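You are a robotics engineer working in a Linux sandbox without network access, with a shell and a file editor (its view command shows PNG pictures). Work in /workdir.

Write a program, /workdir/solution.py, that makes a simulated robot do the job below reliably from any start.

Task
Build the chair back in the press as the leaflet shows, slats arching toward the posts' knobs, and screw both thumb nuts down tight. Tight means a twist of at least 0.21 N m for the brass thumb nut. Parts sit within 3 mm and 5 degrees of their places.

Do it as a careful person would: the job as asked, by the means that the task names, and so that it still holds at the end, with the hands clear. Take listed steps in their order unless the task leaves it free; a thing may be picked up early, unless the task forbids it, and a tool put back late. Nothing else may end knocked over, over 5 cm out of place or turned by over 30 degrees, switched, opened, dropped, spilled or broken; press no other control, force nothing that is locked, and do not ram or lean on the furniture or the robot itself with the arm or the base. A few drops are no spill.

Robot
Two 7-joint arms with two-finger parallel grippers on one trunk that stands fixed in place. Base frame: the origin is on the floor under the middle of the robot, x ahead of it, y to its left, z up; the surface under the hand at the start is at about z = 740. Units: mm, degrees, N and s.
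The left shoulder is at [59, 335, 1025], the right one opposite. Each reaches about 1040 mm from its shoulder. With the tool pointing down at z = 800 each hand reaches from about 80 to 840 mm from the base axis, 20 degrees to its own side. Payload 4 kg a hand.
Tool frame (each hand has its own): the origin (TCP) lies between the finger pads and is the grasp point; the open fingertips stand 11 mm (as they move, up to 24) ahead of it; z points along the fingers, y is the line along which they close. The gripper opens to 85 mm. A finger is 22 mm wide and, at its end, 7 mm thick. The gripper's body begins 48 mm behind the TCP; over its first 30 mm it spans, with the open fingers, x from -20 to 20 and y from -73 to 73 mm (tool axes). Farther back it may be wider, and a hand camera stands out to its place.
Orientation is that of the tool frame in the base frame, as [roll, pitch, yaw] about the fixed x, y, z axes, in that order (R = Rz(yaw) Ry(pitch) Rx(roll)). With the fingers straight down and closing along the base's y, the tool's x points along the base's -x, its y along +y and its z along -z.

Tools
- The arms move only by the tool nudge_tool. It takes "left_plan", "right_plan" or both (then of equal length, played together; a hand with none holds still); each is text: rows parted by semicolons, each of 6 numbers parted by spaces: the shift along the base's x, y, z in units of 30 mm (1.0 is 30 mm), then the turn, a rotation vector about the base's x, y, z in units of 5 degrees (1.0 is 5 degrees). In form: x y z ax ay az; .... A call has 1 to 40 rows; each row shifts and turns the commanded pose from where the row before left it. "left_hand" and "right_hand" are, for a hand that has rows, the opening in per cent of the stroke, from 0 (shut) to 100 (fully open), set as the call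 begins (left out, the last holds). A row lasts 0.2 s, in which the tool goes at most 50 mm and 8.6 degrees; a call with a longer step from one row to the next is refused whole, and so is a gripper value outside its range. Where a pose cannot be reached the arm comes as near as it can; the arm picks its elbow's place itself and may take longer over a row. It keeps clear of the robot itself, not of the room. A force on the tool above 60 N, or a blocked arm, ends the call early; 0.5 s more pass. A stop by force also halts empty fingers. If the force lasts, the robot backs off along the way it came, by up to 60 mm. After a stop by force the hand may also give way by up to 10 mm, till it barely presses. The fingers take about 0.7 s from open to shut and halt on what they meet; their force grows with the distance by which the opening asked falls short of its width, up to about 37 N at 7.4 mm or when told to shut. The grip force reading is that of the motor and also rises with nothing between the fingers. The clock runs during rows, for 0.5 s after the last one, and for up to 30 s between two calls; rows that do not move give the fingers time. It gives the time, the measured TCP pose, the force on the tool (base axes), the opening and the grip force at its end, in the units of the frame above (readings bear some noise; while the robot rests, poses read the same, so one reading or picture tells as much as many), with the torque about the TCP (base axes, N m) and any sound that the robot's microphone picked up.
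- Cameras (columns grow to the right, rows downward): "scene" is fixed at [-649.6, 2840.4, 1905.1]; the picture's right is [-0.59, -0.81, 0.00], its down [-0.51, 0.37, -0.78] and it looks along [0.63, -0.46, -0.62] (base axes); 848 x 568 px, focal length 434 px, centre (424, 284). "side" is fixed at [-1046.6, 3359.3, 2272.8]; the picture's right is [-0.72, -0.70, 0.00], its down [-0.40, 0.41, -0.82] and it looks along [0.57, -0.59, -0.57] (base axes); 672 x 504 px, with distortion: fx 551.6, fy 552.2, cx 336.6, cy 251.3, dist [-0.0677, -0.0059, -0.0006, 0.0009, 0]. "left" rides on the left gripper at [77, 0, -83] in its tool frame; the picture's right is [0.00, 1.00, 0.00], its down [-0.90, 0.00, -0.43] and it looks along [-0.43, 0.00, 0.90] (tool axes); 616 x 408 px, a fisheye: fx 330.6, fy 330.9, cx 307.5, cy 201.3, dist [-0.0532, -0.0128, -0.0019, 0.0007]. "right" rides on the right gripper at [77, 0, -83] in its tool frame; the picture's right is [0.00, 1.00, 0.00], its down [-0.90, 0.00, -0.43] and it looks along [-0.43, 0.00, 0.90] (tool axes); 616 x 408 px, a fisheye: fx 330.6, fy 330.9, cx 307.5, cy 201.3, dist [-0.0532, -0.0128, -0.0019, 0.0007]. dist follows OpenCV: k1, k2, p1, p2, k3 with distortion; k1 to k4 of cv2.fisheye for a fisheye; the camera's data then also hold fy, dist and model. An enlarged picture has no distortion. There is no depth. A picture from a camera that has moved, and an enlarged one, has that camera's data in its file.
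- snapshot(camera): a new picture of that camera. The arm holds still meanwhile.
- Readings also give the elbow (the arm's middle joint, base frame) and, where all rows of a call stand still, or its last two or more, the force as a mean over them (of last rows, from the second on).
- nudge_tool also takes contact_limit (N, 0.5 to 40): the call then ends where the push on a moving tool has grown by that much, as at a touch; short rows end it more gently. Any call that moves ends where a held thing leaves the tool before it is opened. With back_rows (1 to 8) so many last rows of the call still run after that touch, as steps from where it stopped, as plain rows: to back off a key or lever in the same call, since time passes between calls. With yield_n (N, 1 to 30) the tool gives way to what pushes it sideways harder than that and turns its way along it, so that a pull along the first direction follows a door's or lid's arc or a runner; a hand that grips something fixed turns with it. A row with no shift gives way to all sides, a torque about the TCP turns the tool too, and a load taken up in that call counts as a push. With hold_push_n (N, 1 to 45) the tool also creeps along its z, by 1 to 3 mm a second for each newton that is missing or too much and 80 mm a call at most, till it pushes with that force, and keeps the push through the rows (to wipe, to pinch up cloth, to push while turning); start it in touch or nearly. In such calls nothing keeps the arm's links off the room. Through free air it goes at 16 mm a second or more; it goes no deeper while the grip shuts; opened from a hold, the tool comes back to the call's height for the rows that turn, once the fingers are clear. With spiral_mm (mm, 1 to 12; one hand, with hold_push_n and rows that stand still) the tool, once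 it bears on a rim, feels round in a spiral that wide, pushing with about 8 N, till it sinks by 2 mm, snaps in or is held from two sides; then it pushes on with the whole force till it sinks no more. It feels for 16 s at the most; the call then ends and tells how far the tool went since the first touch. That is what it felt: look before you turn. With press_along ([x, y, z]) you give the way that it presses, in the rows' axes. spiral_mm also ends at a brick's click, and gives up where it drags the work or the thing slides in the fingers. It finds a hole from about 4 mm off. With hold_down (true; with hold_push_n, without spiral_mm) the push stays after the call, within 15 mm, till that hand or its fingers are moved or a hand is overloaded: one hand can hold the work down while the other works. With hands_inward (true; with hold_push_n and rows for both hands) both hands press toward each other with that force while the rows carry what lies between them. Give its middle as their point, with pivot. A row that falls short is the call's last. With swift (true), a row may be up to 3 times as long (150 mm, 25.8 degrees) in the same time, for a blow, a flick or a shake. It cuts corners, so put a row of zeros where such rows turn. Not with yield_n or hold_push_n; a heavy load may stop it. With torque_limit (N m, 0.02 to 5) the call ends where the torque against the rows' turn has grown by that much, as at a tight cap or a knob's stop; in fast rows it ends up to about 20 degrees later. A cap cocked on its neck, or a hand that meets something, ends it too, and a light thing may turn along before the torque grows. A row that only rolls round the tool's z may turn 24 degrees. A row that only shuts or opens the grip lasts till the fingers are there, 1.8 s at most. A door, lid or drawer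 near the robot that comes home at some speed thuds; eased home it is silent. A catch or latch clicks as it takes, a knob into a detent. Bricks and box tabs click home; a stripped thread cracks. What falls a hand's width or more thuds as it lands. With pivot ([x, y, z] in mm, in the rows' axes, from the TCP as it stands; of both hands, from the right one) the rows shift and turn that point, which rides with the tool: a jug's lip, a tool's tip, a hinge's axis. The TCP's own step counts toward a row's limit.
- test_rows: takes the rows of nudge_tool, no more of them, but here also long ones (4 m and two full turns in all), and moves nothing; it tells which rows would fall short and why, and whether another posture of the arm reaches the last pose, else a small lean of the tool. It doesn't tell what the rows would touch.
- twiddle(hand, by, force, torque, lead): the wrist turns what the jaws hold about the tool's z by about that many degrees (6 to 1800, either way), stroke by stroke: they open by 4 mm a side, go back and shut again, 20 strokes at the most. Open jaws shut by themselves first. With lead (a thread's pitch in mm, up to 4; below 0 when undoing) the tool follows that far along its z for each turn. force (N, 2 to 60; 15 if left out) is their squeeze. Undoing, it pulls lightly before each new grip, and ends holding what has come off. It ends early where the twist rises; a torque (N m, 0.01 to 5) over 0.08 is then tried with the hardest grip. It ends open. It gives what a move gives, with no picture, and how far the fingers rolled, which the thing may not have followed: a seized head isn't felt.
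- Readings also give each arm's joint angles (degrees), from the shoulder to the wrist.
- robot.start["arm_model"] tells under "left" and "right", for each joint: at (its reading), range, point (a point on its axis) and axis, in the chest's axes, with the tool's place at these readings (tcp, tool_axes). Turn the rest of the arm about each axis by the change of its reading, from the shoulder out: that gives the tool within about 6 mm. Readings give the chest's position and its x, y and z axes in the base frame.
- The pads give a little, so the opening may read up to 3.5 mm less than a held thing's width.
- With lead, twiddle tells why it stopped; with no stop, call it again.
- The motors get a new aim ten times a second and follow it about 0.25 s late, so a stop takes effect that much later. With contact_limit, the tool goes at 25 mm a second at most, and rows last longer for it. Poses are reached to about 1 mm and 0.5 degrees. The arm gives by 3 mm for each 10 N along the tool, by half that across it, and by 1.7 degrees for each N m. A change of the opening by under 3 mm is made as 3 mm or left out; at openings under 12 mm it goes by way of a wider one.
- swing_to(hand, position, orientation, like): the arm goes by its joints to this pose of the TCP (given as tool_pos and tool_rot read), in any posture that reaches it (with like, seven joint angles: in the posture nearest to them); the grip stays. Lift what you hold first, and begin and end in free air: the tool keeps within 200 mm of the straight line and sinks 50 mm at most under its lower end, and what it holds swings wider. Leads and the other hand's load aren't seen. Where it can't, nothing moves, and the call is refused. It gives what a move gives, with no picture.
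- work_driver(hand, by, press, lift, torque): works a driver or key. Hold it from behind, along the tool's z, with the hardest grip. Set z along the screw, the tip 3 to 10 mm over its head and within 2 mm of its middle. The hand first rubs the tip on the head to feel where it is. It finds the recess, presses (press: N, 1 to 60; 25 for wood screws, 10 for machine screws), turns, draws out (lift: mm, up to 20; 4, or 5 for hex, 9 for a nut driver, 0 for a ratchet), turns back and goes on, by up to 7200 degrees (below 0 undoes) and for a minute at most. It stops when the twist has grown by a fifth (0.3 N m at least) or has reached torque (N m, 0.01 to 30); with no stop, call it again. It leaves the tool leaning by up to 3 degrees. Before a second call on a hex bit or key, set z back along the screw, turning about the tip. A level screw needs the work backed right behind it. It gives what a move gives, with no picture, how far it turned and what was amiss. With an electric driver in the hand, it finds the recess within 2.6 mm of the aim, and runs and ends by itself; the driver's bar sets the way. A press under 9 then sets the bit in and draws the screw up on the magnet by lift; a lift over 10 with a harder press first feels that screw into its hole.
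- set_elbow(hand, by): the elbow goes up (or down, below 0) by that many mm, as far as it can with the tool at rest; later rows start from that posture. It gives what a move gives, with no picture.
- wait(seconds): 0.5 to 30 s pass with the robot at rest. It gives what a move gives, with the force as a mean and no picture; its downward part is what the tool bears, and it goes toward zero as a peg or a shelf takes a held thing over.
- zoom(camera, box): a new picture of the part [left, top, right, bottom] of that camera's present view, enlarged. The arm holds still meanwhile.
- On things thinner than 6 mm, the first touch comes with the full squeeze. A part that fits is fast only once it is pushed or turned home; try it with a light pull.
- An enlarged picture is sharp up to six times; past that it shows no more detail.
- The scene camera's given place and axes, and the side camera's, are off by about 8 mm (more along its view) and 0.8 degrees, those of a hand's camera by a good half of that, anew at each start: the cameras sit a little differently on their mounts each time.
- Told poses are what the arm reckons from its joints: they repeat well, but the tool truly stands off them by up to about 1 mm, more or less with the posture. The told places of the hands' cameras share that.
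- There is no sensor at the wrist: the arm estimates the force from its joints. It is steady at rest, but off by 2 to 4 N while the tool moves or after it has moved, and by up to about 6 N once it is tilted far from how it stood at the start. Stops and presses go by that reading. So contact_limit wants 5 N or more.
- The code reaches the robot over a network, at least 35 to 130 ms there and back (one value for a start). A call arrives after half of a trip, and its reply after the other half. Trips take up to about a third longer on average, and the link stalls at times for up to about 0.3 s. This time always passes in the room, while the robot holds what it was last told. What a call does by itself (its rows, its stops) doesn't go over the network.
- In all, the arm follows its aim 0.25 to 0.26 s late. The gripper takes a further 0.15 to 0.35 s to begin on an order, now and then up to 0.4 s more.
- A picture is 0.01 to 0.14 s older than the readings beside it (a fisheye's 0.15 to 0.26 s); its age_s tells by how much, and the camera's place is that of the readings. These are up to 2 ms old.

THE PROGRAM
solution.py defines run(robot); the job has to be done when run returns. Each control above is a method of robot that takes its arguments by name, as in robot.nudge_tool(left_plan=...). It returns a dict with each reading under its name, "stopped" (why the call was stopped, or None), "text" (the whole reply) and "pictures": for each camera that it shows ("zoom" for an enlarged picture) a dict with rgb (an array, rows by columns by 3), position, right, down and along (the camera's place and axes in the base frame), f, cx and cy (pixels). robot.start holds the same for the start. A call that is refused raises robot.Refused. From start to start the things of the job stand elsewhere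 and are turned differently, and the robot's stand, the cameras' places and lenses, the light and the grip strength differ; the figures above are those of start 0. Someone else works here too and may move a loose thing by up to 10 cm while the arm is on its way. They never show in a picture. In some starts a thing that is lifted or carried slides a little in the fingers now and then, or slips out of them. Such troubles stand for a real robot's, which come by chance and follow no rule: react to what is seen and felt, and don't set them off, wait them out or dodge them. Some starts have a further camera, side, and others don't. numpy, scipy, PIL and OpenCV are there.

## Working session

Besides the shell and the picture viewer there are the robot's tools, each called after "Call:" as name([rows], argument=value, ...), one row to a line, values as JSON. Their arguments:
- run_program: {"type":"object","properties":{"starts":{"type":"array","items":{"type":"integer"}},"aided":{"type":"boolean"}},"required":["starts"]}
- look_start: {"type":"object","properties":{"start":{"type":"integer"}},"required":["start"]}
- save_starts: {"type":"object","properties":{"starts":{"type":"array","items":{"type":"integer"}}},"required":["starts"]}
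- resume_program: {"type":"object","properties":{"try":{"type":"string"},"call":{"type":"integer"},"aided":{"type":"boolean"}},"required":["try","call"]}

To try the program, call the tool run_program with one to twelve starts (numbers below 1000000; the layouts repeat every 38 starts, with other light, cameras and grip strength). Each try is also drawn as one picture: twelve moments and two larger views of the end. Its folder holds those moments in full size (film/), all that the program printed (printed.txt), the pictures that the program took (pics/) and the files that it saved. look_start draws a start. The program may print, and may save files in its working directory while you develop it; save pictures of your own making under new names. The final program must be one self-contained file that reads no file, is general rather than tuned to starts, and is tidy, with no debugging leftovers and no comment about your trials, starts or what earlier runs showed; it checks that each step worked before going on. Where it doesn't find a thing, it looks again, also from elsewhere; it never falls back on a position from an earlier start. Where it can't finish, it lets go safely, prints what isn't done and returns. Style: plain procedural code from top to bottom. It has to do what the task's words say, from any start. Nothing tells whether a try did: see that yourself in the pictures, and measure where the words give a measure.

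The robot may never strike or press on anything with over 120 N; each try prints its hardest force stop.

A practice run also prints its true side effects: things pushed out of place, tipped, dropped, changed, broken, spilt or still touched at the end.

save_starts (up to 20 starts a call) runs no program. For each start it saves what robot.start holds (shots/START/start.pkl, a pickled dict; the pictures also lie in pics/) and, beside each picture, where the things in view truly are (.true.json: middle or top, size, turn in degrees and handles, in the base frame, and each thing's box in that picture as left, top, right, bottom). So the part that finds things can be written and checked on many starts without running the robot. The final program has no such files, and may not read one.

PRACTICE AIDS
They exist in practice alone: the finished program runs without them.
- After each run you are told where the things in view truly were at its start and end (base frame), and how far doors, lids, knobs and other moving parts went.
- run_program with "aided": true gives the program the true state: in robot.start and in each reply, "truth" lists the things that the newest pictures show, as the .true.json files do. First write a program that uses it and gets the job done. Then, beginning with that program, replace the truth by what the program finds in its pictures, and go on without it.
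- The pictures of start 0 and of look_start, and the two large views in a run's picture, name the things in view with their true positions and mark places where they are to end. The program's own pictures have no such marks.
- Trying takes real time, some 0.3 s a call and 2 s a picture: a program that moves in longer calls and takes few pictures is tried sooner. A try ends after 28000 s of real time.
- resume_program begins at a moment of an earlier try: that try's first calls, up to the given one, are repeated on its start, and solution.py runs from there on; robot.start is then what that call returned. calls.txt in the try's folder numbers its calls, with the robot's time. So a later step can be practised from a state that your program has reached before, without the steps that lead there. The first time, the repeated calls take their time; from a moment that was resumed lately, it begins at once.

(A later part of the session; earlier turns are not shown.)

View /workdir/v/m0.png

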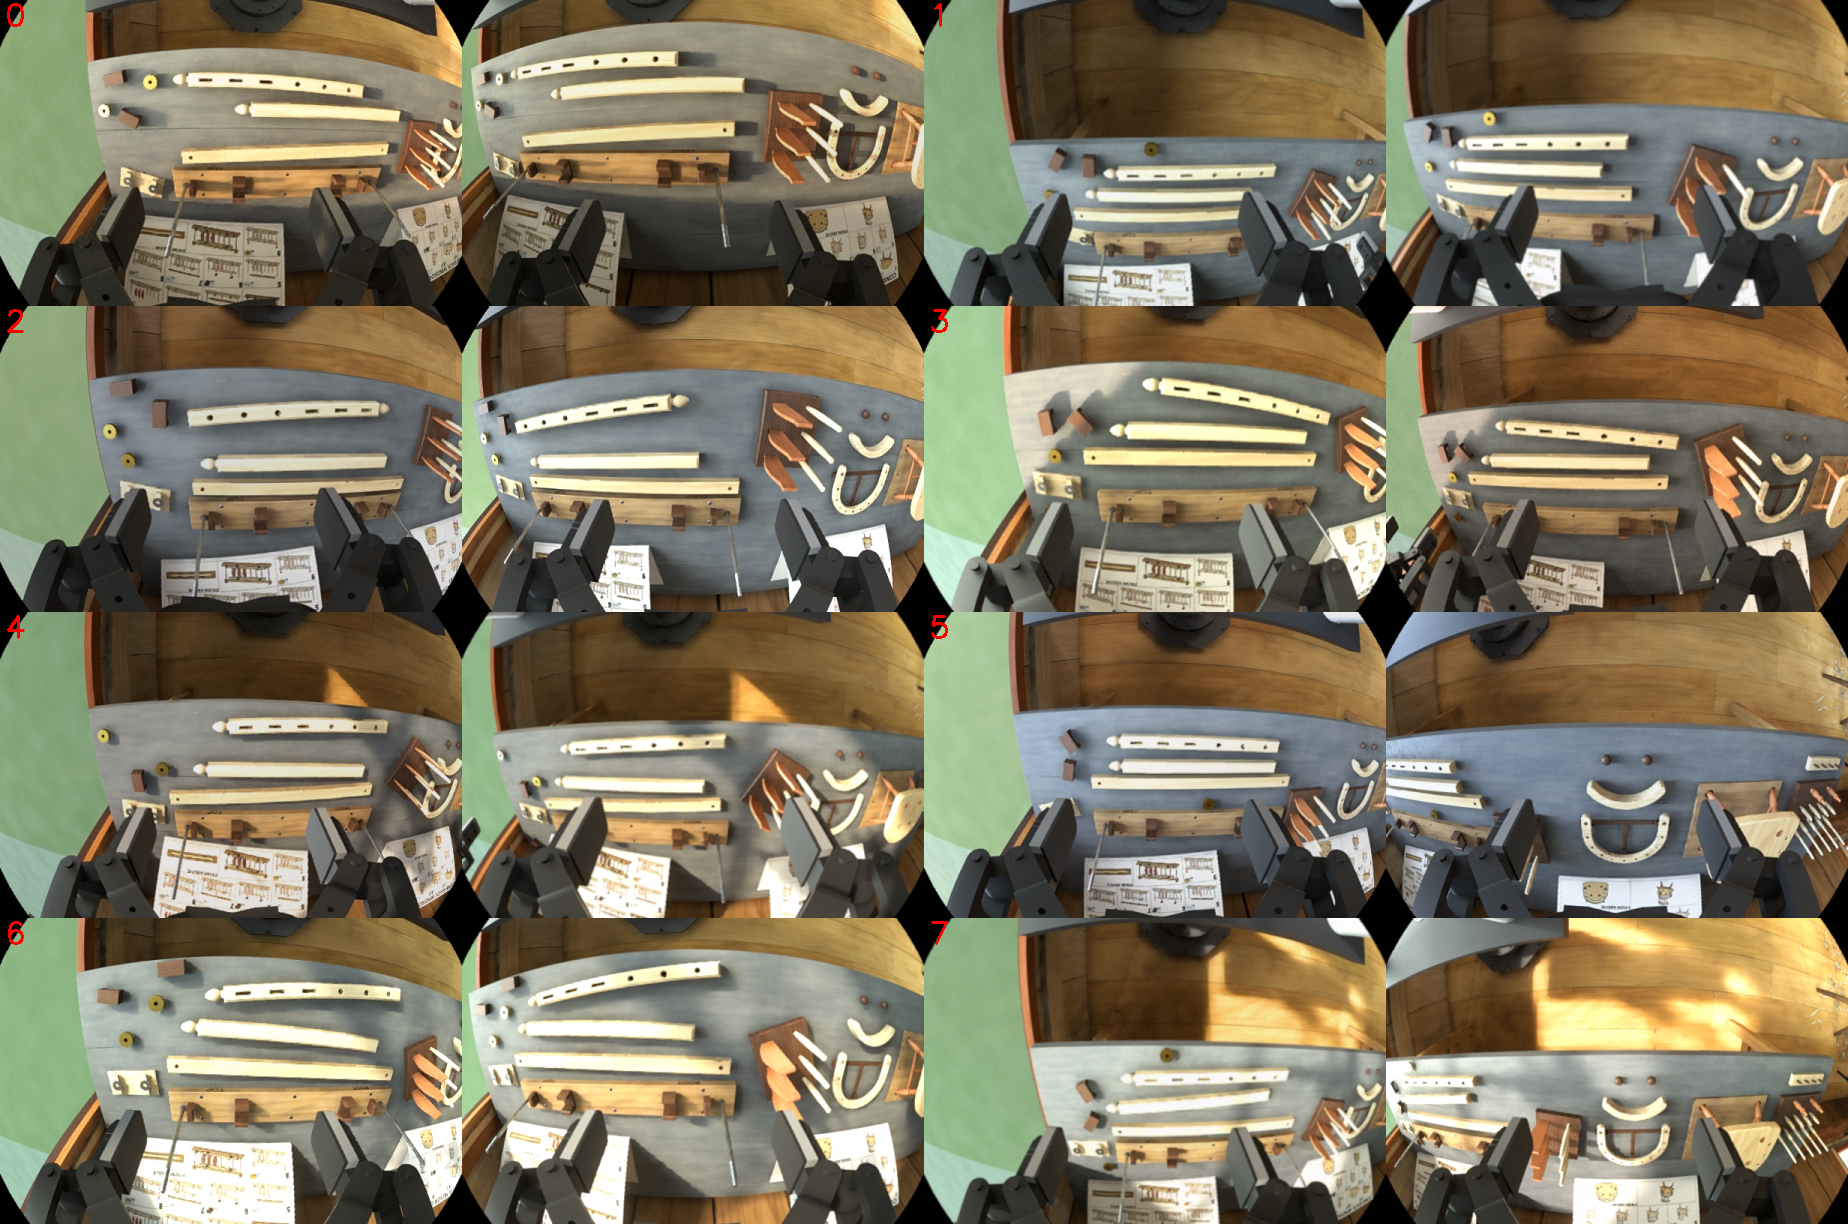

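View /workdir/v/m8.png

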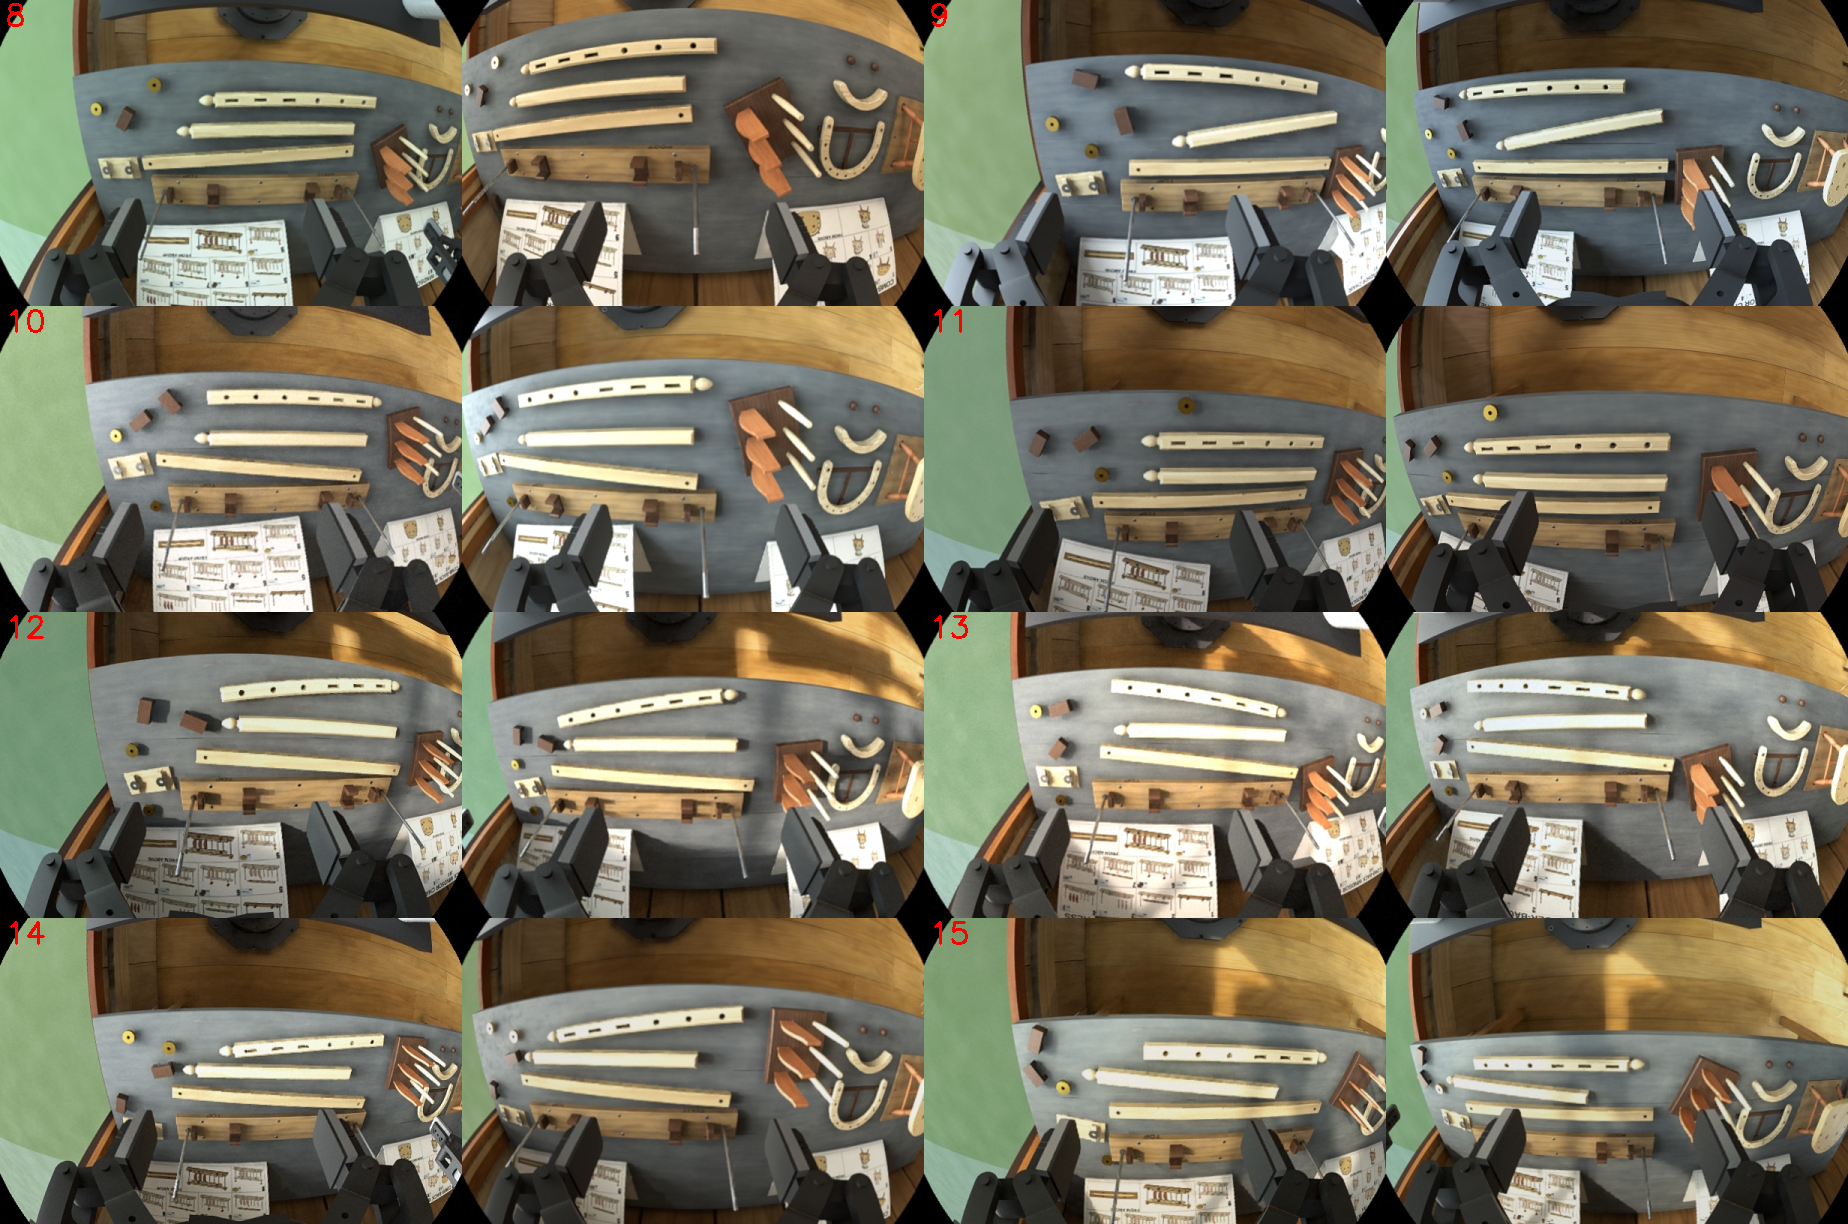

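```bash
cd /workdir; python3 - <<'E'
import json,glob,pickle
for i in range(38):
    th={}
    for f in glob.glob(f'/workdir/shots/{i}/pics/*.true.json'):
        for t in json.load(open(f))['things']:
            th[(t['name'],tuple(t['centre']))]=t
    def g(n): return [(int(t['centre'][0]),int(t['centre'][1]),int(t['yaw']))+((t['tilt'],) if 'post' in n else ()) for k,t in sorted(th.items()) if n in k[0]]
    print(i,'P',g('chair post'),'B',g('press bar'),'S',g('slat')[1:2],'N',[a[:2] for a in g('thumb')],'W',g('washer'),'Sd',g('saddle'))
names=set()
for f in glob.glob(f'/workdir/shots/*/pics/*.true.json'):
    for t in json.load(open(f))['things']: names.add((t['name'],tuple(t['size']),tuple(t['foot_top_z'])))
for n in sorted(names): print(n)
E
```

```text
0 P [(361, -34, -92, 0), (419, 93, -89, 180)] B [(521, 27, -88)] S [(506, 382, -90)] N [(357, -292), (414, -417)] W [(601, -386, -107), (621, -319, -107)] Sd [(341, -377, -174), (436, -351, -29)]
1 P [(561, -47, -90, 0), (624, -101, -91, 180)] B [(691, -89, -91)] S [(651, 301, -105)] N [(503, -145), (633, -411)] W [(769, -412, -103), (785, -344, -103)] Sd [(527, -366, -126), (542, -288, -94)]
2 P [(465, -40, 95, 0), (573, -22, -89, 180)] B [(634, 12, -91)] S [(505, 329, -93)] N [(503, -415), (569, -384)] W [(656, -400, -102), (670, -331, -102)] Sd [(416, -373, 2), (472, -301, -94)]
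3 P [(454, 49, -96, 0), (523, -13, -91, 180)] B [(579, -18, -90)] S [(540, 347, -68)] N [(577, -347), (730, -393)] W [(652, -395, -95), (658, -326, -95)] Sd [(501, -353, 95), (503, -277, -51)]
4 P [(485, -1, -88, 0), (593, -47, -91, 180)] B [(661, -56, -88)] S [(577, 311, -120)] N [(507, -468), (594, -328)] W [(719, -436, -98), (728, -367, -98)] Sd [(625, -392, -90), (873, -462, -132)]
5 P [(468, -48, -91, 0), (528, -47, -90, 180)] B [(573, -42, -90)] S [(685, 266, -88)] N [(640, -6), (777, -457)] W [(665, -384, -73), (685, -451, -73)] Sd [(466, -348, 120), (542, -360, 77)]
6 P [(398, -19, -85, 0), (488, -65, -94, 180)] B [(564, -45, -92)] S [(574, 298, -69)] N [(427, -319), (498, -391)] W [(601, -362, -88), (604, -432, -88)] Sd [(361, -285, -178), (404, -417, 169)]
7 P [(513, -23, -89, 0), (583, -66, -85, 180)] B [(670, -4, -90)] S [(677, 367, -99)] N [(462, -127), (826, -294)] W [(753, -310, -88), (756, -380, -88)] Sd [(554, -320, 115), (646, -318, 59)]
8 P [(370, -21, -88, 0), (440, -75, -89, 180)] B [(509, -116, -86)] S [(536, 262, -60)] N [(337, -326), (382, -484)] W [(545, -419, -88), (547, -489, -88)] Sd [(411, -406, 55), (757, -498, -99)]
9 P [(376, -82, -91, 0), (480, 5, -80, 180)] B [(575, -28, -89)] S [(608, 281, -84)] N [(474, -451), (539, -368)] W [(624, -373, -83), (633, -443, -83)] Sd [(384, -367, 162), (471, -295, 105)]
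10 P [(390, 56, 91, 0), (486, 24, -90, 180)] B [(564, -20, -96)] S [(489, 339, -73)] N [(476, -380), (682, -307)] W [(558, -326, -81), (570, -395, -81)] Sd [(402, -233, -53), (442, -307, 34)]
11 P [(530, 37, -89, 0), (611, 39, -90, 180)] B [(672, -22, -89)] S [(630, 345, -84)] N [(464, -88), (611, -256)] W [(708, -332, -78), (722, -400, -78)] Sd [(531, -281, -147), (538, -389, 56)]
12 P [(399, -7, 97, 0), (486, -4, -91, 180)] B [(573, -8, -95)] S [(566, 331, -83)] N [(539, -414), (704, -402)] W [(616, -354, -81), (626, -423, -81)] Sd [(450, -369, 75), (479, -268, -25)]
13 P [(353, -40, 83, 0), (432, -39, -90, 180)] B [(511, -22, 84)] S [(593, 302, -73)] N [(377, -438), (628, -411)] W [(558, -445, -90), (558, -375, -90)] Sd [(375, -372, -166), (475, -390, -133)]
14 P [(463, 65, -84, 0), (533, -20, -91, 180)] B [(611, 0, -95)] S [(509, 355, -89)] N [(444, -355), (474, -256)] W [(718, -404, -97), (726, -335, -97)] Sd [(530, -277, -170), (632, -412, 72)]
15 P [(504, -17, 89, 0), (571, -143, -96, 180)] B [(642, -41, -90)] S [(569, 311, -111)] N [(585, -398), (800, -324)] W [(695, -415, -100), (707, -346, -100)] Sd [(476, -441, -114), (553, -462, -57)]
16 P [(344, -65, -95, 0), (422, -13, -91, 180)] B [(485, -20, -89)] S [(508, 291, -99)] N [(317, -358), (380, -419)] W [(602, -434, -113), (629, -370, -113)] Sd [(447, -367, 13), (515, -376, 116)]
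17 P [(354, -54, -83, 0), (429, -67, -91, 180)] B [(489, -70, -89)] S [(421, 310, -82)] N [(493, -462), (633, -328)] W [(558, -445, -90), (558, -375, -90)] Sd [(425, -416, 22), (545, -116, -8)]
18 P [(503, -14, -88, 0), (565, -34, -93, 180)] B [(657, -117, -97)] S [(626, 222, -95)] N [(625, -425), (637, -494)] W [(706, -510, -92), (708, -440, -92)] Sd [(525, -363, -89), (573, -504, -79)]
19 P [(342, 73, -85, 0), (428, 3, -90, 180)] B [(481, -60, -90)] S [(511, 366, -124)] N [(402, -375), (454, -360)] W [(602, -332, -72), (623, -398, -72)] Sd [(352, -220, 97), (468, -416, -101)]
20 P [(493, 83, -89, 0), (575, 72, -94, 180)] B [(643, -32, -89)] S [(616, 348, -108)] N [(538, -282), (554, -367)] W [(710, -313, -86), (715, -382, -86)] Sd [(624, -379, -66), (784, -387, 15)]
21 P [(449, 257, 83, 0), (530, -8, -89, 180)] B [(605, -23, -96)] S [(663, 350, -122)] N [(503, -314), (588, -396)] W [(658, -395, -90), (658, -325, -90)] Sd [(514, -389, 1), (776, -261, 29)]
22 P [(370, 18, -89, 0), (420, -26, -90, 180)] B [(527, 20, -92)] S [(441, 338, -80)] N [(409, -350), (436, -288)] W [(526, -357, -94), (531, -287, -94), (528, -322, -94)] Sd [(343, -372, 124), (355, -247, -10)]
23 P [(497, -13, -89, 0), (581, -29, -98, 180)] B [(669, -117, -92)] S [(614, 252, -112)] N [(562, -503), (578, -367)] W [(744, -496, -114), (773, -432, -114)] Sd [(526, -442, -112), (619, -515, -15)]
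24 P [(353, -105, -87, 0), (463, 51, -90, 180)] B [(522, -10, -93)] S [(553, 336, -106)] N [(402, -376), (426, -208)] W [(606, -412, -92), (609, -343, -92)] Sd [(340, -387, 97), (482, -318, 154)]
25 P [(466, 49, -91, 0), (551, -101, -79, 180)] B [(643, -24, -91)] S [(538, 358, -63)] N [(427, -298), (485, -411)] W [(658, -395, -90), (658, -325, -90)] Sd [(415, -45, -7), (759, -279, -20)]
26 P [(478, 70, -88, 0), (565, -39, -90, 180)] B [(638, -14, -91)] S [(527, 340, -78)] N [(457, -191), (505, -412)] W [(621, -403, -96), (629, -334, -96)] Sd [(460, -345, -21), (509, -259, 171)]
27 P [(455, 35, -98, 0), (552, -75, -92, 180)] B [(611, -24, -91)] S [(629, 321, -66)] N [(524, -399), (589, -416)] W [(740, -360, -81), (751, -429, -81)] Sd [(489, -269, 6), (576, -326, -127)]
28 P [(452, -19, -85, 0), (535, 27, -91, 180)] B [(590, 14, -90)] S [(570, 336, -75)] N [(531, -326), (644, -232)] W [(712, -369, -96), (719, -299, -96)] Sd [(435, -313, -179), (516, -403, -83)]
29 P [(358, -81, -86, 0), (428, -42, -87, 180)] B [(491, -59, -89)] S [(429, 321, -82)] N [(336, -429), (653, -392)] W [(583, -429, -93), (587, -359, -93)] Sd [(412, -355, 123), (491, -442, 51)]
30 P [(388, -138, -89, 0), (462, -42, -87, 180)] B [(533, -81, -92)] S [(486, 303, -109)] N [(684, -461), (685, -351)] W [(615, -423, -91), (616, -353, -91)] Sd [(415, -442, 157), (519, -419, 36)]
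31 P [(350, 60, -92, 0), (424, -77, -88, 180)] B [(502, -8, -87)] S [(417, 339, -103)] N [(408, -342), (690, -332)] W [(597, -319, -72), (618, -386, -72)] Sd [(331, -378, -164), (525, -341, 16)]
32 P [(397, -119, -92, 0), (460, -44, -90, 180)] B [(540, -50, -93)] S [(504, 301, -111)] N [(531, -416), (690, -444)] W [(613, -354, -87), (617, -424, -87)] Sd [(428, -423, 61), (473, -354, -107)]
33 P [(446, -88, -95, 0), (542, -61, -92, 180)] B [(624, -122, -93)] S [(517, 260, -91)] N [(454, -333), (730, -384)] W [(655, -435, -89), (657, -505, -89)] Sd [(470, -483, 25), (545, -449, 158)]
34 P [(462, 22, -94, 0), (521, -8, -90, 180)] B [(598, -2, -94)] S [(510, 316, -89)] N [(508, -332), (812, -408)] W [(616, -309, -75), (634, -377, -75)] Sd [(438, -364, 108), (525, -410, -147)]
35 P [(443, -17, 100, 0), (542, -32, -90, 180)] B [(610, 52, -92)] S [(600, 357, -89)] N [(484, -301), (501, -389)] W [(598, -291, -71), (621, -357, -71)] Sd [(421, -396, -149), (748, -317, -37)]
36 P [(391, 113, -95, 0), (468, 45, -91, 180)] B [(529, -30, -91)] S [(565, 349, -58)] N [(502, -359), (593, -237)] W [(661, -343, -80), (672, -412, -80)] Sd [(425, -410, -156), (456, -267, 74)]
37 P [(456, 91, -90, 0), (513, -40, -90, 180)] B [(605, 7, -96)] S [(586, 378, -79)] N [(507, -317), (577, -399)] W [(666, -325, -75), (684, -392, -75)] Sd [(437, -164, -2), (479, -392, -98)]
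('arched cherry slat', (38.0, 6.0, 138.0), (749.0, 887.0))
('ash chair post', (414.0, 28.0, 28.0), (740.0, 768.0))
('brass thumb nut', (32.0, 32.0, 15.0), (740.0, 755.0))
('parts block', (125.0, 160.0, 22.0), (740.0, 762.0))
('press bar', (520.0, 30.0, 20.0), (740.0, 760.0))
('short oak rung', (13.0, 13.0, 138.0), (749.0, 887.0))
('steel washer', (24.0, 24.0, 3.0), (755.0, 758.0))
('walnut hand knob', (21.0, 21.0, 17.0), (740.0, 757.0))
('walnut saddle block', (28.0, 50.0, 24.0), (740.0, 764.0))
('washer rest', (120.0, 60.0, 15.0), (740.0, 755.0))
```

```bash
cd /workdir; cat > solution.py <<'E'
import numpy as np, cv2, pickle
from scipy.spatial.transform import Rotation as Rot

def Rof(rpy): return Rot.from_euler('xyz', rpy, degrees=True).as_matrix()
def run(robot):
    st = {'r': robot.start}
    def go(h, p, R):
        r = st['r']
        p0 = np.array(r[h+'_tool_pos']); R0 = Rof(r[h+'_tool_rot'])
        d = np.array(p)-p0; w = Rot.from_matrix(R@R0.T).as_rotvec(degrees=True)
        n = int(max(1, np.ceil(np.linalg.norm(d)/40), np.ceil(np.linalg.norm(w)/8)))
        row = ' '.join('%.4f'%v for v in list(d/n/30)+list(w/n/5))
        st['r'] = robot.nudge_tool(**{h+'_plan': ';'.join([row]*n)})
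        print(st['r']['text'], list(st['r'].keys()), list(st['r']['pictures']))
    D = np.diag([-1., 1, -1])
    def ry(a): return Rot.from_euler('y', a, degrees=True).as_matrix()
    k=[0]
    def save(r):
        for c,p in r['pictures'].items():
            pickle.dump(p, open('p%02d_%s.pkl'%(k[0],c),'wb'))
        k[0]+=1
        print(r['text'][:300], list(r['pictures']))
    go('left', [400, 400, 1150], D)
    go('right', [520, -130, 1060], ry(-35)@D)
    save(robot.snapshot(camera='right'))
    for box in [[150,60,460,270],[150,40,310,150],[300,40,460,150],[150,130,310,240],[300,130,460,240]]:
        save(robot.zoom(camera='right', box=box))
E
```

```text
(no output)
```

Call:
run_program(starts=[0], aided=true)

```text
start 0: the program ran to its end; ended at 4 s after 8 calls; force stops 0; side effects: none; picture: runs/003_start0/film.png
truly, at the start (base frame, mm): ash chair post middle [361.0, -34.0, 754.0], turned -92.0 degrees; ash chair post middle [419.0, 93.0, 754.0], turned -89.0 degrees; short oak rung middle [450.0, 454.0, 818.0], turned -90.0 degrees; short oak rung middle [505.0, 454.0, 818.0], turned -90.0 degrees; short oak rung middle [560.0, 454.0, 818.0], turned -90.0 degrees; arched cherry slat middle [451.0, 382.0, 818.0], turned -90.0 degrees; arched cherry slat middle [506.0, 382.0, 818.0], turned -90.0 degrees; arched cherry slat middle [561.0, 382.0, 818.0], turned -90.0 degrees; walnut saddle block middle [436.0, -351.0, 752.0], turned -29.0 degrees; walnut saddle block middle [341.0, -377.0, 752.0], turned -174.0 degrees; press bar middle [521.0, 27.0, 750.0], turned -88.0 degrees; steel washer middle [621.0, -319.0, 756.0], turned -107.0 degrees; steel washer middle [601.0, -386.0, 756.0], turned -107.0 degrees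; brass thumb nut middle [357.0, -292.0, 747.0], turned -87.0 degrees; brass thumb nut middle [414.0, -417.0, 747.0], turned -67.0 degrees
truly, at the end (base frame, mm): ash chair post middle [361.0, -34.0, 754.0], turned -92.0 degrees; ash chair post middle [419.0, 93.0, 754.0], turned -89.0 degrees; short oak rung middle [450.0, 454.0, 818.0], turned -90.0 degrees; short oak rung middle [505.0, 454.0, 818.0], turned -90.0 degrees; short oak rung middle [560.0, 454.0, 818.0], turned -90.0 degrees; arched cherry slat middle [451.0, 382.0, 818.0], turned -90.0 degrees; arched cherry slat middle [506.0, 382.0, 818.0], turned -90.0 degrees; arched cherry slat middle [561.0, 382.0, 818.0], turned -90.0 degrees; walnut saddle block middle [436.0, -351.0, 752.0], turned -29.0 degrees; walnut saddle block middle [341.0, -377.0, 752.0], turned -174.0 degrees; press bar middle [521.0, 27.0, 750.0], turned -88.0 degrees; steel washer middle [621.0, -319.0, 756.0], turned -107.0 degrees; steel washer middle [601.0, -386.0, 756.0], turned -107.0 degrees; brass thumb nut middle [357.0, -292.0, 747.0], turned -87.0 degrees; brass thumb nut middle [414.0, -417.0, 747.0], turned -67.0 degrees; leaflet middle [828.0, -194.0, 873.0], turned -93.0 degrees
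er_width: 85.1
left_grasp_force: 0.1
left_joint angles: [-69.6, 15.3, -75.9, 81.2, 14.7, 94.6, 175.5]
left_elbow: [87.1, 432.0, 1432.1]
right_tool_pos: [355.2, -124.0, 1166.9]
right_tool_rot: [-180.0, 0.0, -180.0]
right_force: [0.9, 0.4, 0.2]
right_ft_torque: [-0.03, 0.17, 0.0]
right_gripper_width: 85.1
right_grasp_force: 0.0
right_joint angles: [31.4, 6.7, -4.0, 77.3, 0.5, 96.1, 144.7]
right_elbow: [104.1, -309.0, 1443.0]
left joints allow a turn about the tool's z of: [40.0, -360.0]
chest position: [0.0, 0.0, 1024.8]
chest axes: [[1.0, 0.0, 0.0], [0.0, 1.0, 0.0001], [0.0, -0.0001, 1.0]] ['stopped', 'text', 'clock', 'left_tool_pos', 'left_tool_rot', 'left_force', 'left_ft_torque', 'left_gripper_width', 'left_grasp_force', 'left_joint angles', 'left_elbow', 'right_tool_pos', 'right_tool_rot', 'right_force', 'right_ft_torque', 'right_gripper_width', 'right_grasp_force', 'right_joint angles', 'right_elbow', "left joints allow a turn about the tool's z of", 'chest position', 'chest axes', 'truth', 'pictures'] []
clock: 3.8
left_tool_pos: [399.7, 399.9, 1150.2]
left_tool_rot: [-180.0, 0.0, 179.9]
left_force: [2.5, -1.6, -1.2]
left_ft_torque: [0.44, 0.33, 0.14]
left_gripper_width: 85.1
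left_grasp_force: 0.0
left_joint angles: [-69.1, 15.3, -75.6, 81.2, 14.9, 94.7, 175.4]
left_elbow: [88.1, 432.2, 1431.9]
right_tool_pos: [519.8, -129.7, 1059.5]
right_tool_rot: [-180.0, 34.7, 179.8]
right_force: [2.0, -1.1, 0.8]
right_ft_torque: [0.04, 0.37, -0.12]
right_gripper_width: 85.1
right_grasp_force: 0.1
right_joint angles: [33.1, 8.3, -2.3, 105.6, 30.8, 41.0, 125.5]
right_elbow: [114.0, -302.0, 1441.1]
right joints allow a turn about the tool's z of: [360.0, -50.0]
chest position: [0.0, 0.1, 1024.8]
chest axes: [[1.0, 0.0, 0.0], [0.0, 1.0, 0.0], [0.0, 0.0, 1.0]] ['stopped', 'text', 'clock', 'left_tool_pos', 'left_tool_rot', 'left_force', 'left_ft_torque', 'left_gripper_width', 'left_grasp_force', 'left_joint angles', 'left_elbow', 'right_tool_pos', 'right_tool_rot', 'right_force', 'right_ft_torque', 'right_gripper_width', 'right_grasp_force', 'right_joint angles', 'right_elbow', "right joints allow a turn about the tool's z of", 'chest position', 'chest axes', 'truth', 'pictures'] []
taken ['right']
1.66 times; it has an f, cx and cy of its own ['zoom']
3.11 times; it has an f, cx and cy of its own ['zoom']
3.14 times; it has an f, cx and cy of its own ['zoom']
3.43 times; it has an f, cx and cy of its own ['zoom']
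3.46 times; it has an f, cx and cy of its own ['zoom']
```

```bash
cd /workdir; ls -R runs/003_start0; cat runs/003_start0/calls.txt
```

```text
runs/003_start0:
calls.txt
film
film.png
p00_right.pkl
p01_zoom.pkl
p02_zoom.pkl
p03_zoom.pkl
p04_zoom.pkl
p05_zoom.pkl
pics
printed.txt
solution.py

runs/003_start0/film:
00_0s.png
01_0s.png
02_0s.png
03_0s.png
04_0s.png
05_0s.png
06_4s.png
07_4s.png
08_4s.png
09_4s.png
10_4s.png
11_4s.png

runs/003_start0/pics:
000_left.json
000_left.png
000_right.json
000_right.png
000_scene.json
000_scene.png
000_side.json
000_side.png
003_right.json
003_right.png
004_zoom.json
004_zoom.png
005_zoom.json
005_zoom.png
006_zoom.json
006_zoom.png
007_zoom.json
007_zoom.png
008_zoom.json
008_zoom.png
1 2.2 s nudge_tool
2 3.8 s nudge_tool
3 3.9 s snapshot
4 3.9 s zoom
5 4.0 s zoom
6 4.0 s zoom
7 4.1 s zoom
8 4.1 s zoom
```

View /workdir/runs/003_start0/film.png

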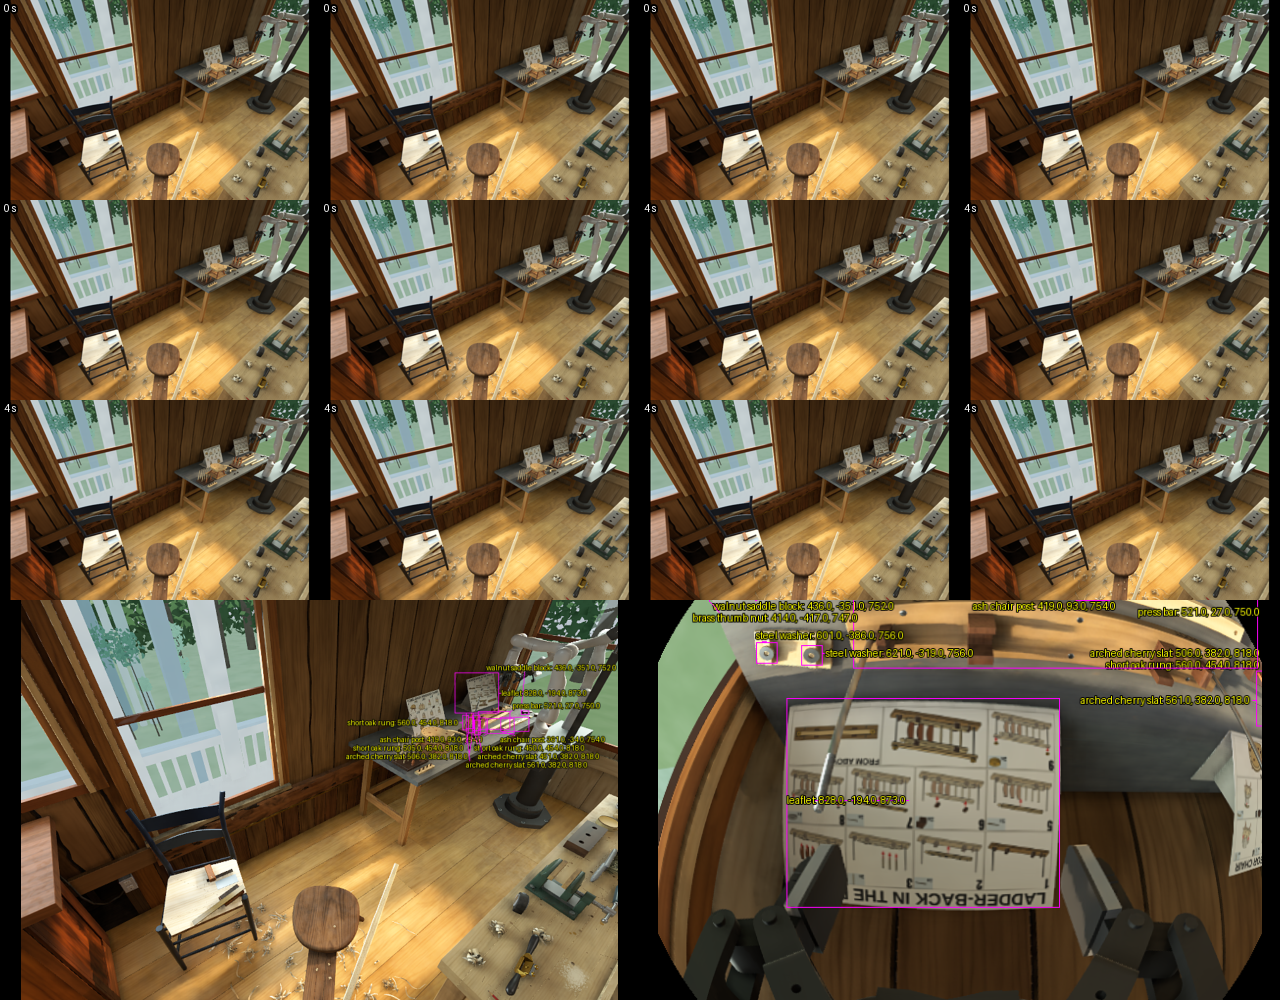

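```bash
cd /workdir; python3 - <<'E'
import cv2,numpy as np
ims=[cv2.imread(f'runs/003_start0/pics/00{i}_zoom.png') for i in range(4,9)]
print([i.shape for i in ims])
cv2.imwrite('v/a.png',cv2.resize(ims[0][::-1,::-1],None,fx=2,fy=2,interpolation=cv2.INTER_CUBIC))
E
cat runs/003_start0/pics/004_zoom.json
```

```text
[(616, 616, 3), (616, 616, 3), (616, 616, 3), (616, 616, 3), (616, 616, 3)]
{"position": [408.7, -129.5, 1082.7], "right": [0.0029, 1.0, -0.0003], "down": [0.4939, -0.0011, 0.8695], "along": [0.8695, -0.0027, -0.4939], "f": 547.6, "cx": 313.9, "cy": 384.8, "age_s": 0.188}
```

View /workdir/v/a.png

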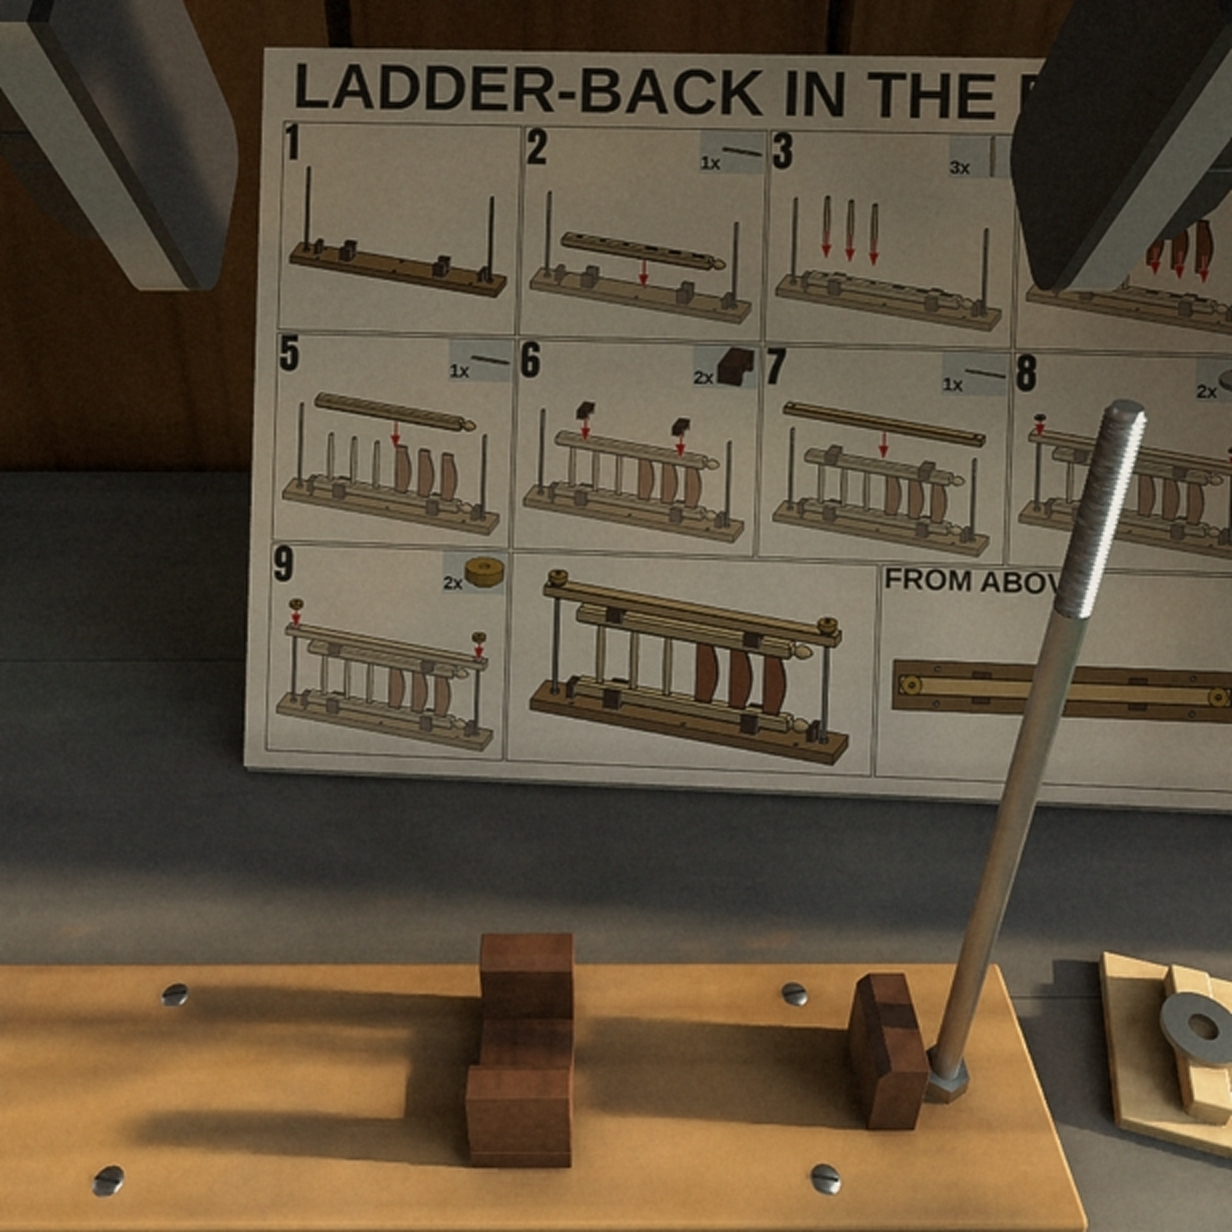

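```bash
cd /workdir; cat > devlib.py <<'E'
import numpy as np, cv2, pickle, json
from scipy.spatial.transform import Rotation as Rot

def Rof(rpy): return Rot.from_euler('xyz', rpy, degrees=True).as_matrix()
def rx(a): return Rot.from_euler('x', a, degrees=True).as_matrix()
def ry(a): return Rot.from_euler('y', a, degrees=True).as_matrix()
def rz(a): return Rot.from_euler('z', a, degrees=True).as_matrix()
D = np.diag([-1., 1, -1])
CAMP = np.array([77., 0, -83])
CAMR = np.array([[0,1,0],[-0.9027,0,-0.4302],[-0.4302,0,0.9027]])
class S: pass
def init(robot):
    S.robot = robot; S.r = robot.start; S.k = 0
def brief(r, h):
    print('  ', h, r['clock'], r[h+'_tool_pos'], r[h+'_tool_rot'], 'F', r[h+'_force'], 'T', r[h+'_ft_torque'], 'w', r[h+'_gripper_width'], r[h+'_grasp_force'], 'J', r[h+'_joint angles'], r['stopped'])
def pose(h): return np.array(S.r[h+'_tool_pos']), Rof(S.r[h+'_tool_rot'])
def go(h, p, R, step=40, **kw):
    p0, R0 = pose(h)
    d = np.array(p)-p0; w = Rot.from_matrix(R@R0.T).as_rotvec(degrees=True)
    n = int(max(1, np.ceil(np.linalg.norm(d)/step), np.ceil(np.linalg.norm(w)/8)))
    row = ' '.join('%.4f'%v for v in list(d/n/30)+list(w/n/5))
    S.r = S.robot.nudge_tool(**{h+'_plan': ';'.join([row]*n)}, **kw)
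    brief(S.r, h)
def fish(h, P):
    p, R = pose(h)
    c = CAMR @ (R.T @ (np.array(P, float)-p) - CAMP)
    r = np.hypot(c[0], c[1]); t = np.arctan2(r, c[2])
    td = t*(1-0.0532*t**2-0.0128*t**4-0.0019*t**6+0.0007*t**8)
    return 307.5+330.6*td*c[0]/max(r,1e-9), 201.3+330.9*td*c[1]/max(r,1e-9), np.linalg.norm(c)
def zoom(h, P, size, name):
    u, v, d = fish(h, P)
    s = max(330*size/d/2, 30)
    box = [int(max(0,u-s)), int(max(0,v-s)), int(min(615,u+s)), int(min(407,v+s))]
    try:
        r = S.robot.zoom(camera=h, box=box)
    except S.robot.Refused as e:
        print('refused', name, box, e); return
    p = r['pictures']['zoom']
    p['tool'] = pose(h); p['truth'] = r.get('truth')
    pickle.dump(p, open(name+'.pkl','wb'))
    print(name, box, r['text'], p['f'], p['cx'], p['cy'], p['rgb'].shape)
    return p
def snap(h, name):
    r = S.robot.snapshot(camera=h)
    p = r['pictures'][h]
    p['tool'] = pose(h); p['truth'] = r.get('truth')
    pickle.dump(p, open(name+'.pkl','wb'))
    return p
E
cat > exp.py <<'E'
def run(robot):
    init(robot)
    go('left', [400, 400, 1150], D)
    go('right', [620, -130, 1120], ry(-30)@D)
    snap('right','leaf')
    for i,(y,z) in enumerate([(-90,930),(-200,930),(-300,930),(-90,830),(-200,830),(-300,830)]):
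        zoom('right',[828+(z-873)*0.3,y,z],150,'leaf%d'%i)
    # press from above
    go('right', [620, -130, 1080], ry(25.5)@D)
    snap('right','pr')
    zoom('right',[620,-230,760],130,'pr0')
    zoom('right',[620,-130,760],130,'pr1')
    zoom('right',[610,-350,760],130,'wash')
    go('right', [620, 130, 1080], ry(25.5)@D)
    zoom('right',[620,230,760],130,'pr2')
    zoom('right',[620,130,760],130,'pr3')
    zoom('right',[620,20,760],500,'pr4')
    go('right', [420, -130, 900], ry(25.5)@D)
    zoom('right',[390,-190,760],140,'po0')
    zoom('right',[361,-100,760],140,'po1')
    go('right', [420, 100, 900], ry(25.5)@D)
    zoom('right',[361,30,760],140,'po2')
    zoom('right',[361,130,760],140,'po3')
    go('right', [420, -350, 900], ry(25.5)@D)
    zoom('right',[436,-351,760],90,'sad0')
    zoom('right',[341,-377,760],90,'sad1')
    zoom('right',[357,-292,750],60,'nut0')
    go('left', [400, 400, 1000], ry(-20)@D)
    zoom('left',[500,410,820],240,'rack0')
    zoom('left',[450,410,870],120,'rack1')
    zoom('left',[450,410,780],120,'rack2')
E
cat devlib.py exp.py > solution.py
```

```text
(no output)
```

Call:
run_program(starts=[0], aided=true)

```text
start 0: the program ran to its end; ended at 16 s after 32 calls; force stops 0; side effects: none; picture: runs/004_start0/film.png
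truly, at the start (base frame, mm): ash chair post middle [361.0, -34.0, 754.0], turned -92.0 degrees; ash chair post middle [419.0, 93.0, 754.0], turned -89.0 degrees; short oak rung middle [450.0, 454.0, 818.0], turned -90.0 degrees; short oak rung middle [505.0, 454.0, 818.0], turned -90.0 degrees; short oak rung middle [560.0, 454.0, 818.0], turned -90.0 degrees; arched cherry slat middle [451.0, 382.0, 818.0], turned -90.0 degrees; arched cherry slat middle [506.0, 382.0, 818.0], turned -90.0 degrees; arched cherry slat middle [561.0, 382.0, 818.0], turned -90.0 degrees; walnut saddle block middle [436.0, -351.0, 752.0], turned -29.0 degrees; walnut saddle block middle [341.0, -377.0, 752.0], turned -174.0 degrees; press bar middle [521.0, 27.0, 750.0], turned -88.0 degrees; steel washer middle [621.0, -319.0, 756.0], turned -107.0 degrees; steel washer middle [601.0, -386.0, 756.0], turned -107.0 degrees; brass thumb nut middle [357.0, -292.0, 747.0], turned -87.0 degrees; brass thumb nut middle [414.0, -417.0, 747.0], turned -67.0 degrees
truly, at the end (base frame, mm): ash chair post middle [361.0, -34.0, 754.0], turned -92.0 degrees; ash chair post middle [419.0, 93.0, 754.0], turned -89.0 degrees; short oak rung middle [450.0, 454.0, 818.0], turned -90.0 degrees; short oak rung middle [505.0, 454.0, 818.0], turned -90.0 degrees; short oak rung middle [560.0, 454.0, 818.0], turned -90.0 degrees; arched cherry slat middle [451.0, 382.0, 818.0], turned -90.0 degrees; arched cherry slat middle [506.0, 382.0, 818.0], turned -90.0 degrees; arched cherry slat middle [561.0, 382.0, 818.0], turned -90.0 degrees; walnut saddle block middle [436.0, -351.0, 752.0], turned -29.0 degrees; walnut saddle block middle [341.0, -377.0, 752.0], turned -174.0 degrees; press bar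 middle [521.0, 27.0, 750.0], turned -88.0 degrees; steel washer middle [621.0, -319.0, 756.0], turned -107.0 degrees; steel washer middle [601.0, -386.0, 756.0], turned -107.0 degrees; brass thumb nut middle [357.0, -292.0, 747.0], turned -87.0 degrees; brass thumb nut middle [414.0, -417.0, 747.0], turned -67.0 degrees; washer rest middle [611.0, -352.0, 747.0], turned -107.0 degrees
.1, 117.6, 160.0] None
pr0 [183, 93, 280, 190] 5.56 times; it has an f, cx and cy of its own 1838.4 769.4 673.7 (616, 616, 3)
pr1 [257, 90, 357, 190] 5.79 times; it has an f, cx and cy of its own 1915.0 310.8 680.8 (616, 616, 3)
wash [107, 95, 196, 184] 4.63 times; it has an f, cx and cy of its own 1532.0 1157.2 656.6 (616, 616, 3)
   right 7.4 [618.4, -126.5, 1092.3] [179.9, -5.8, 179.8] F [-0.1, -1.2, 1.0] T [0.36, 0.0, -0.29] w 85.1 0.1 J [18.5, 52.1, -2.6, 16.1, -0.1, 117.2, 159.5] None
pr2 [492, 113, 569, 190] 3.71 times; it has an f, cx and cy of its own 1226.7 -784.4 568.1 (616, 616, 3)
pr3 [440, 105, 526, 190] 4.43 times; it has an f, cx and cy of its own 1465.2 -627.3 608.3 (616, 616, 3)
pr4 [233, 0, 597, 326] 0.67 times; it has an f, cx and cy of its own 220.2 143.7 471.9 (616, 616, 3)
   right 9.7 [419.7, -129.5, 900.0] [179.8, -25.6, 179.9] F [-1.3, 0.4, 0.3] T [0.21, -0.23, 0.14] w 85.1 0.0 J [17.4, 40.0, -7.7, 83.0, -5.6, 80.7, 157.6] None
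po0 [137, 116, 318, 297] 2.93 times; it has an f, cx and cy of its own 968.9 583.4 289.0 (616, 616, 3)
po1 [253, 76, 437, 260] 2.99 times; it has an f, cx and cy of its own 989.8 174.9 426.1 (616, 616, 3)
   right 11.6 [419.9, 99.8, 900.1] [-179.8, -25.7, 179.8] F [-2.4, -0.1, 1.3] T [-0.07, -0.19, 0.06] w 85.1 0.0 J [37.4, 57.0, -10.1, 47.8, -9.1, 94.4, 136.3] None
po2 [128, 80, 307, 258] 2.83 times; it has an f, cx and cy of its own 934.1 617.1 424.0 (616, 616, 3)
po3 [255, 76, 439, 260] 2.99 times; it has an f, cx and cy of its own 988.4 168.1 426.4 (616, 616, 3)
   right 14.6 [420.1, -349.9, 900.3] [180.0, -25.1, -179.5] F [-1.4, 0.7, 0.9] T [0.06, -0.04, -0.19] w 85.1 0.0 J [-21.1, 38.9, -30.3, 91.3, 15.6, 80.3, 166.6] None
sad0 [247, 206, 364, 323] 4.91 times; it has an f, cx and cy of its own 1622.1 318.7 -23.3 (616, 616, 3)
sad1 [214, 81, 331, 198] 4.81 times; it has an f, cx and cy of its own 1590.3 494.0 631.5 (616, 616, 3)
nut0 [343, 126, 417, 201] 6.95 times; it has an f, cx and cy of its own 2297.9 -222.5 588.1 (616, 616, 3)
   left 16.2 [399.9, 399.5, 1000.0] [180.0, 19.9, -179.9] F [1.5, -1.2, 0.2] T [0.28, 0.08, 0.19] w 85.1 0.1 J [-95.1, 29.6, -107.0, 121.8, 40.7, 52.7, 149.5] None
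rack0 [189, 46, 447, 304] 2.02 times; it has an f, cx and cy of its own 667.0 278.8 378.7 (616, 616, 3)
rack1 [238, 84, 405, 252] 3.40 times; it has an f, cx and cy of its own 1124.6 253.5 435.7 (616, 616, 3)
rack2 [255, 43, 382, 170] 4.20 times; it has an f, cx and cy of its own 1387.1 254.2 747.8 (616, 616, 3)
```

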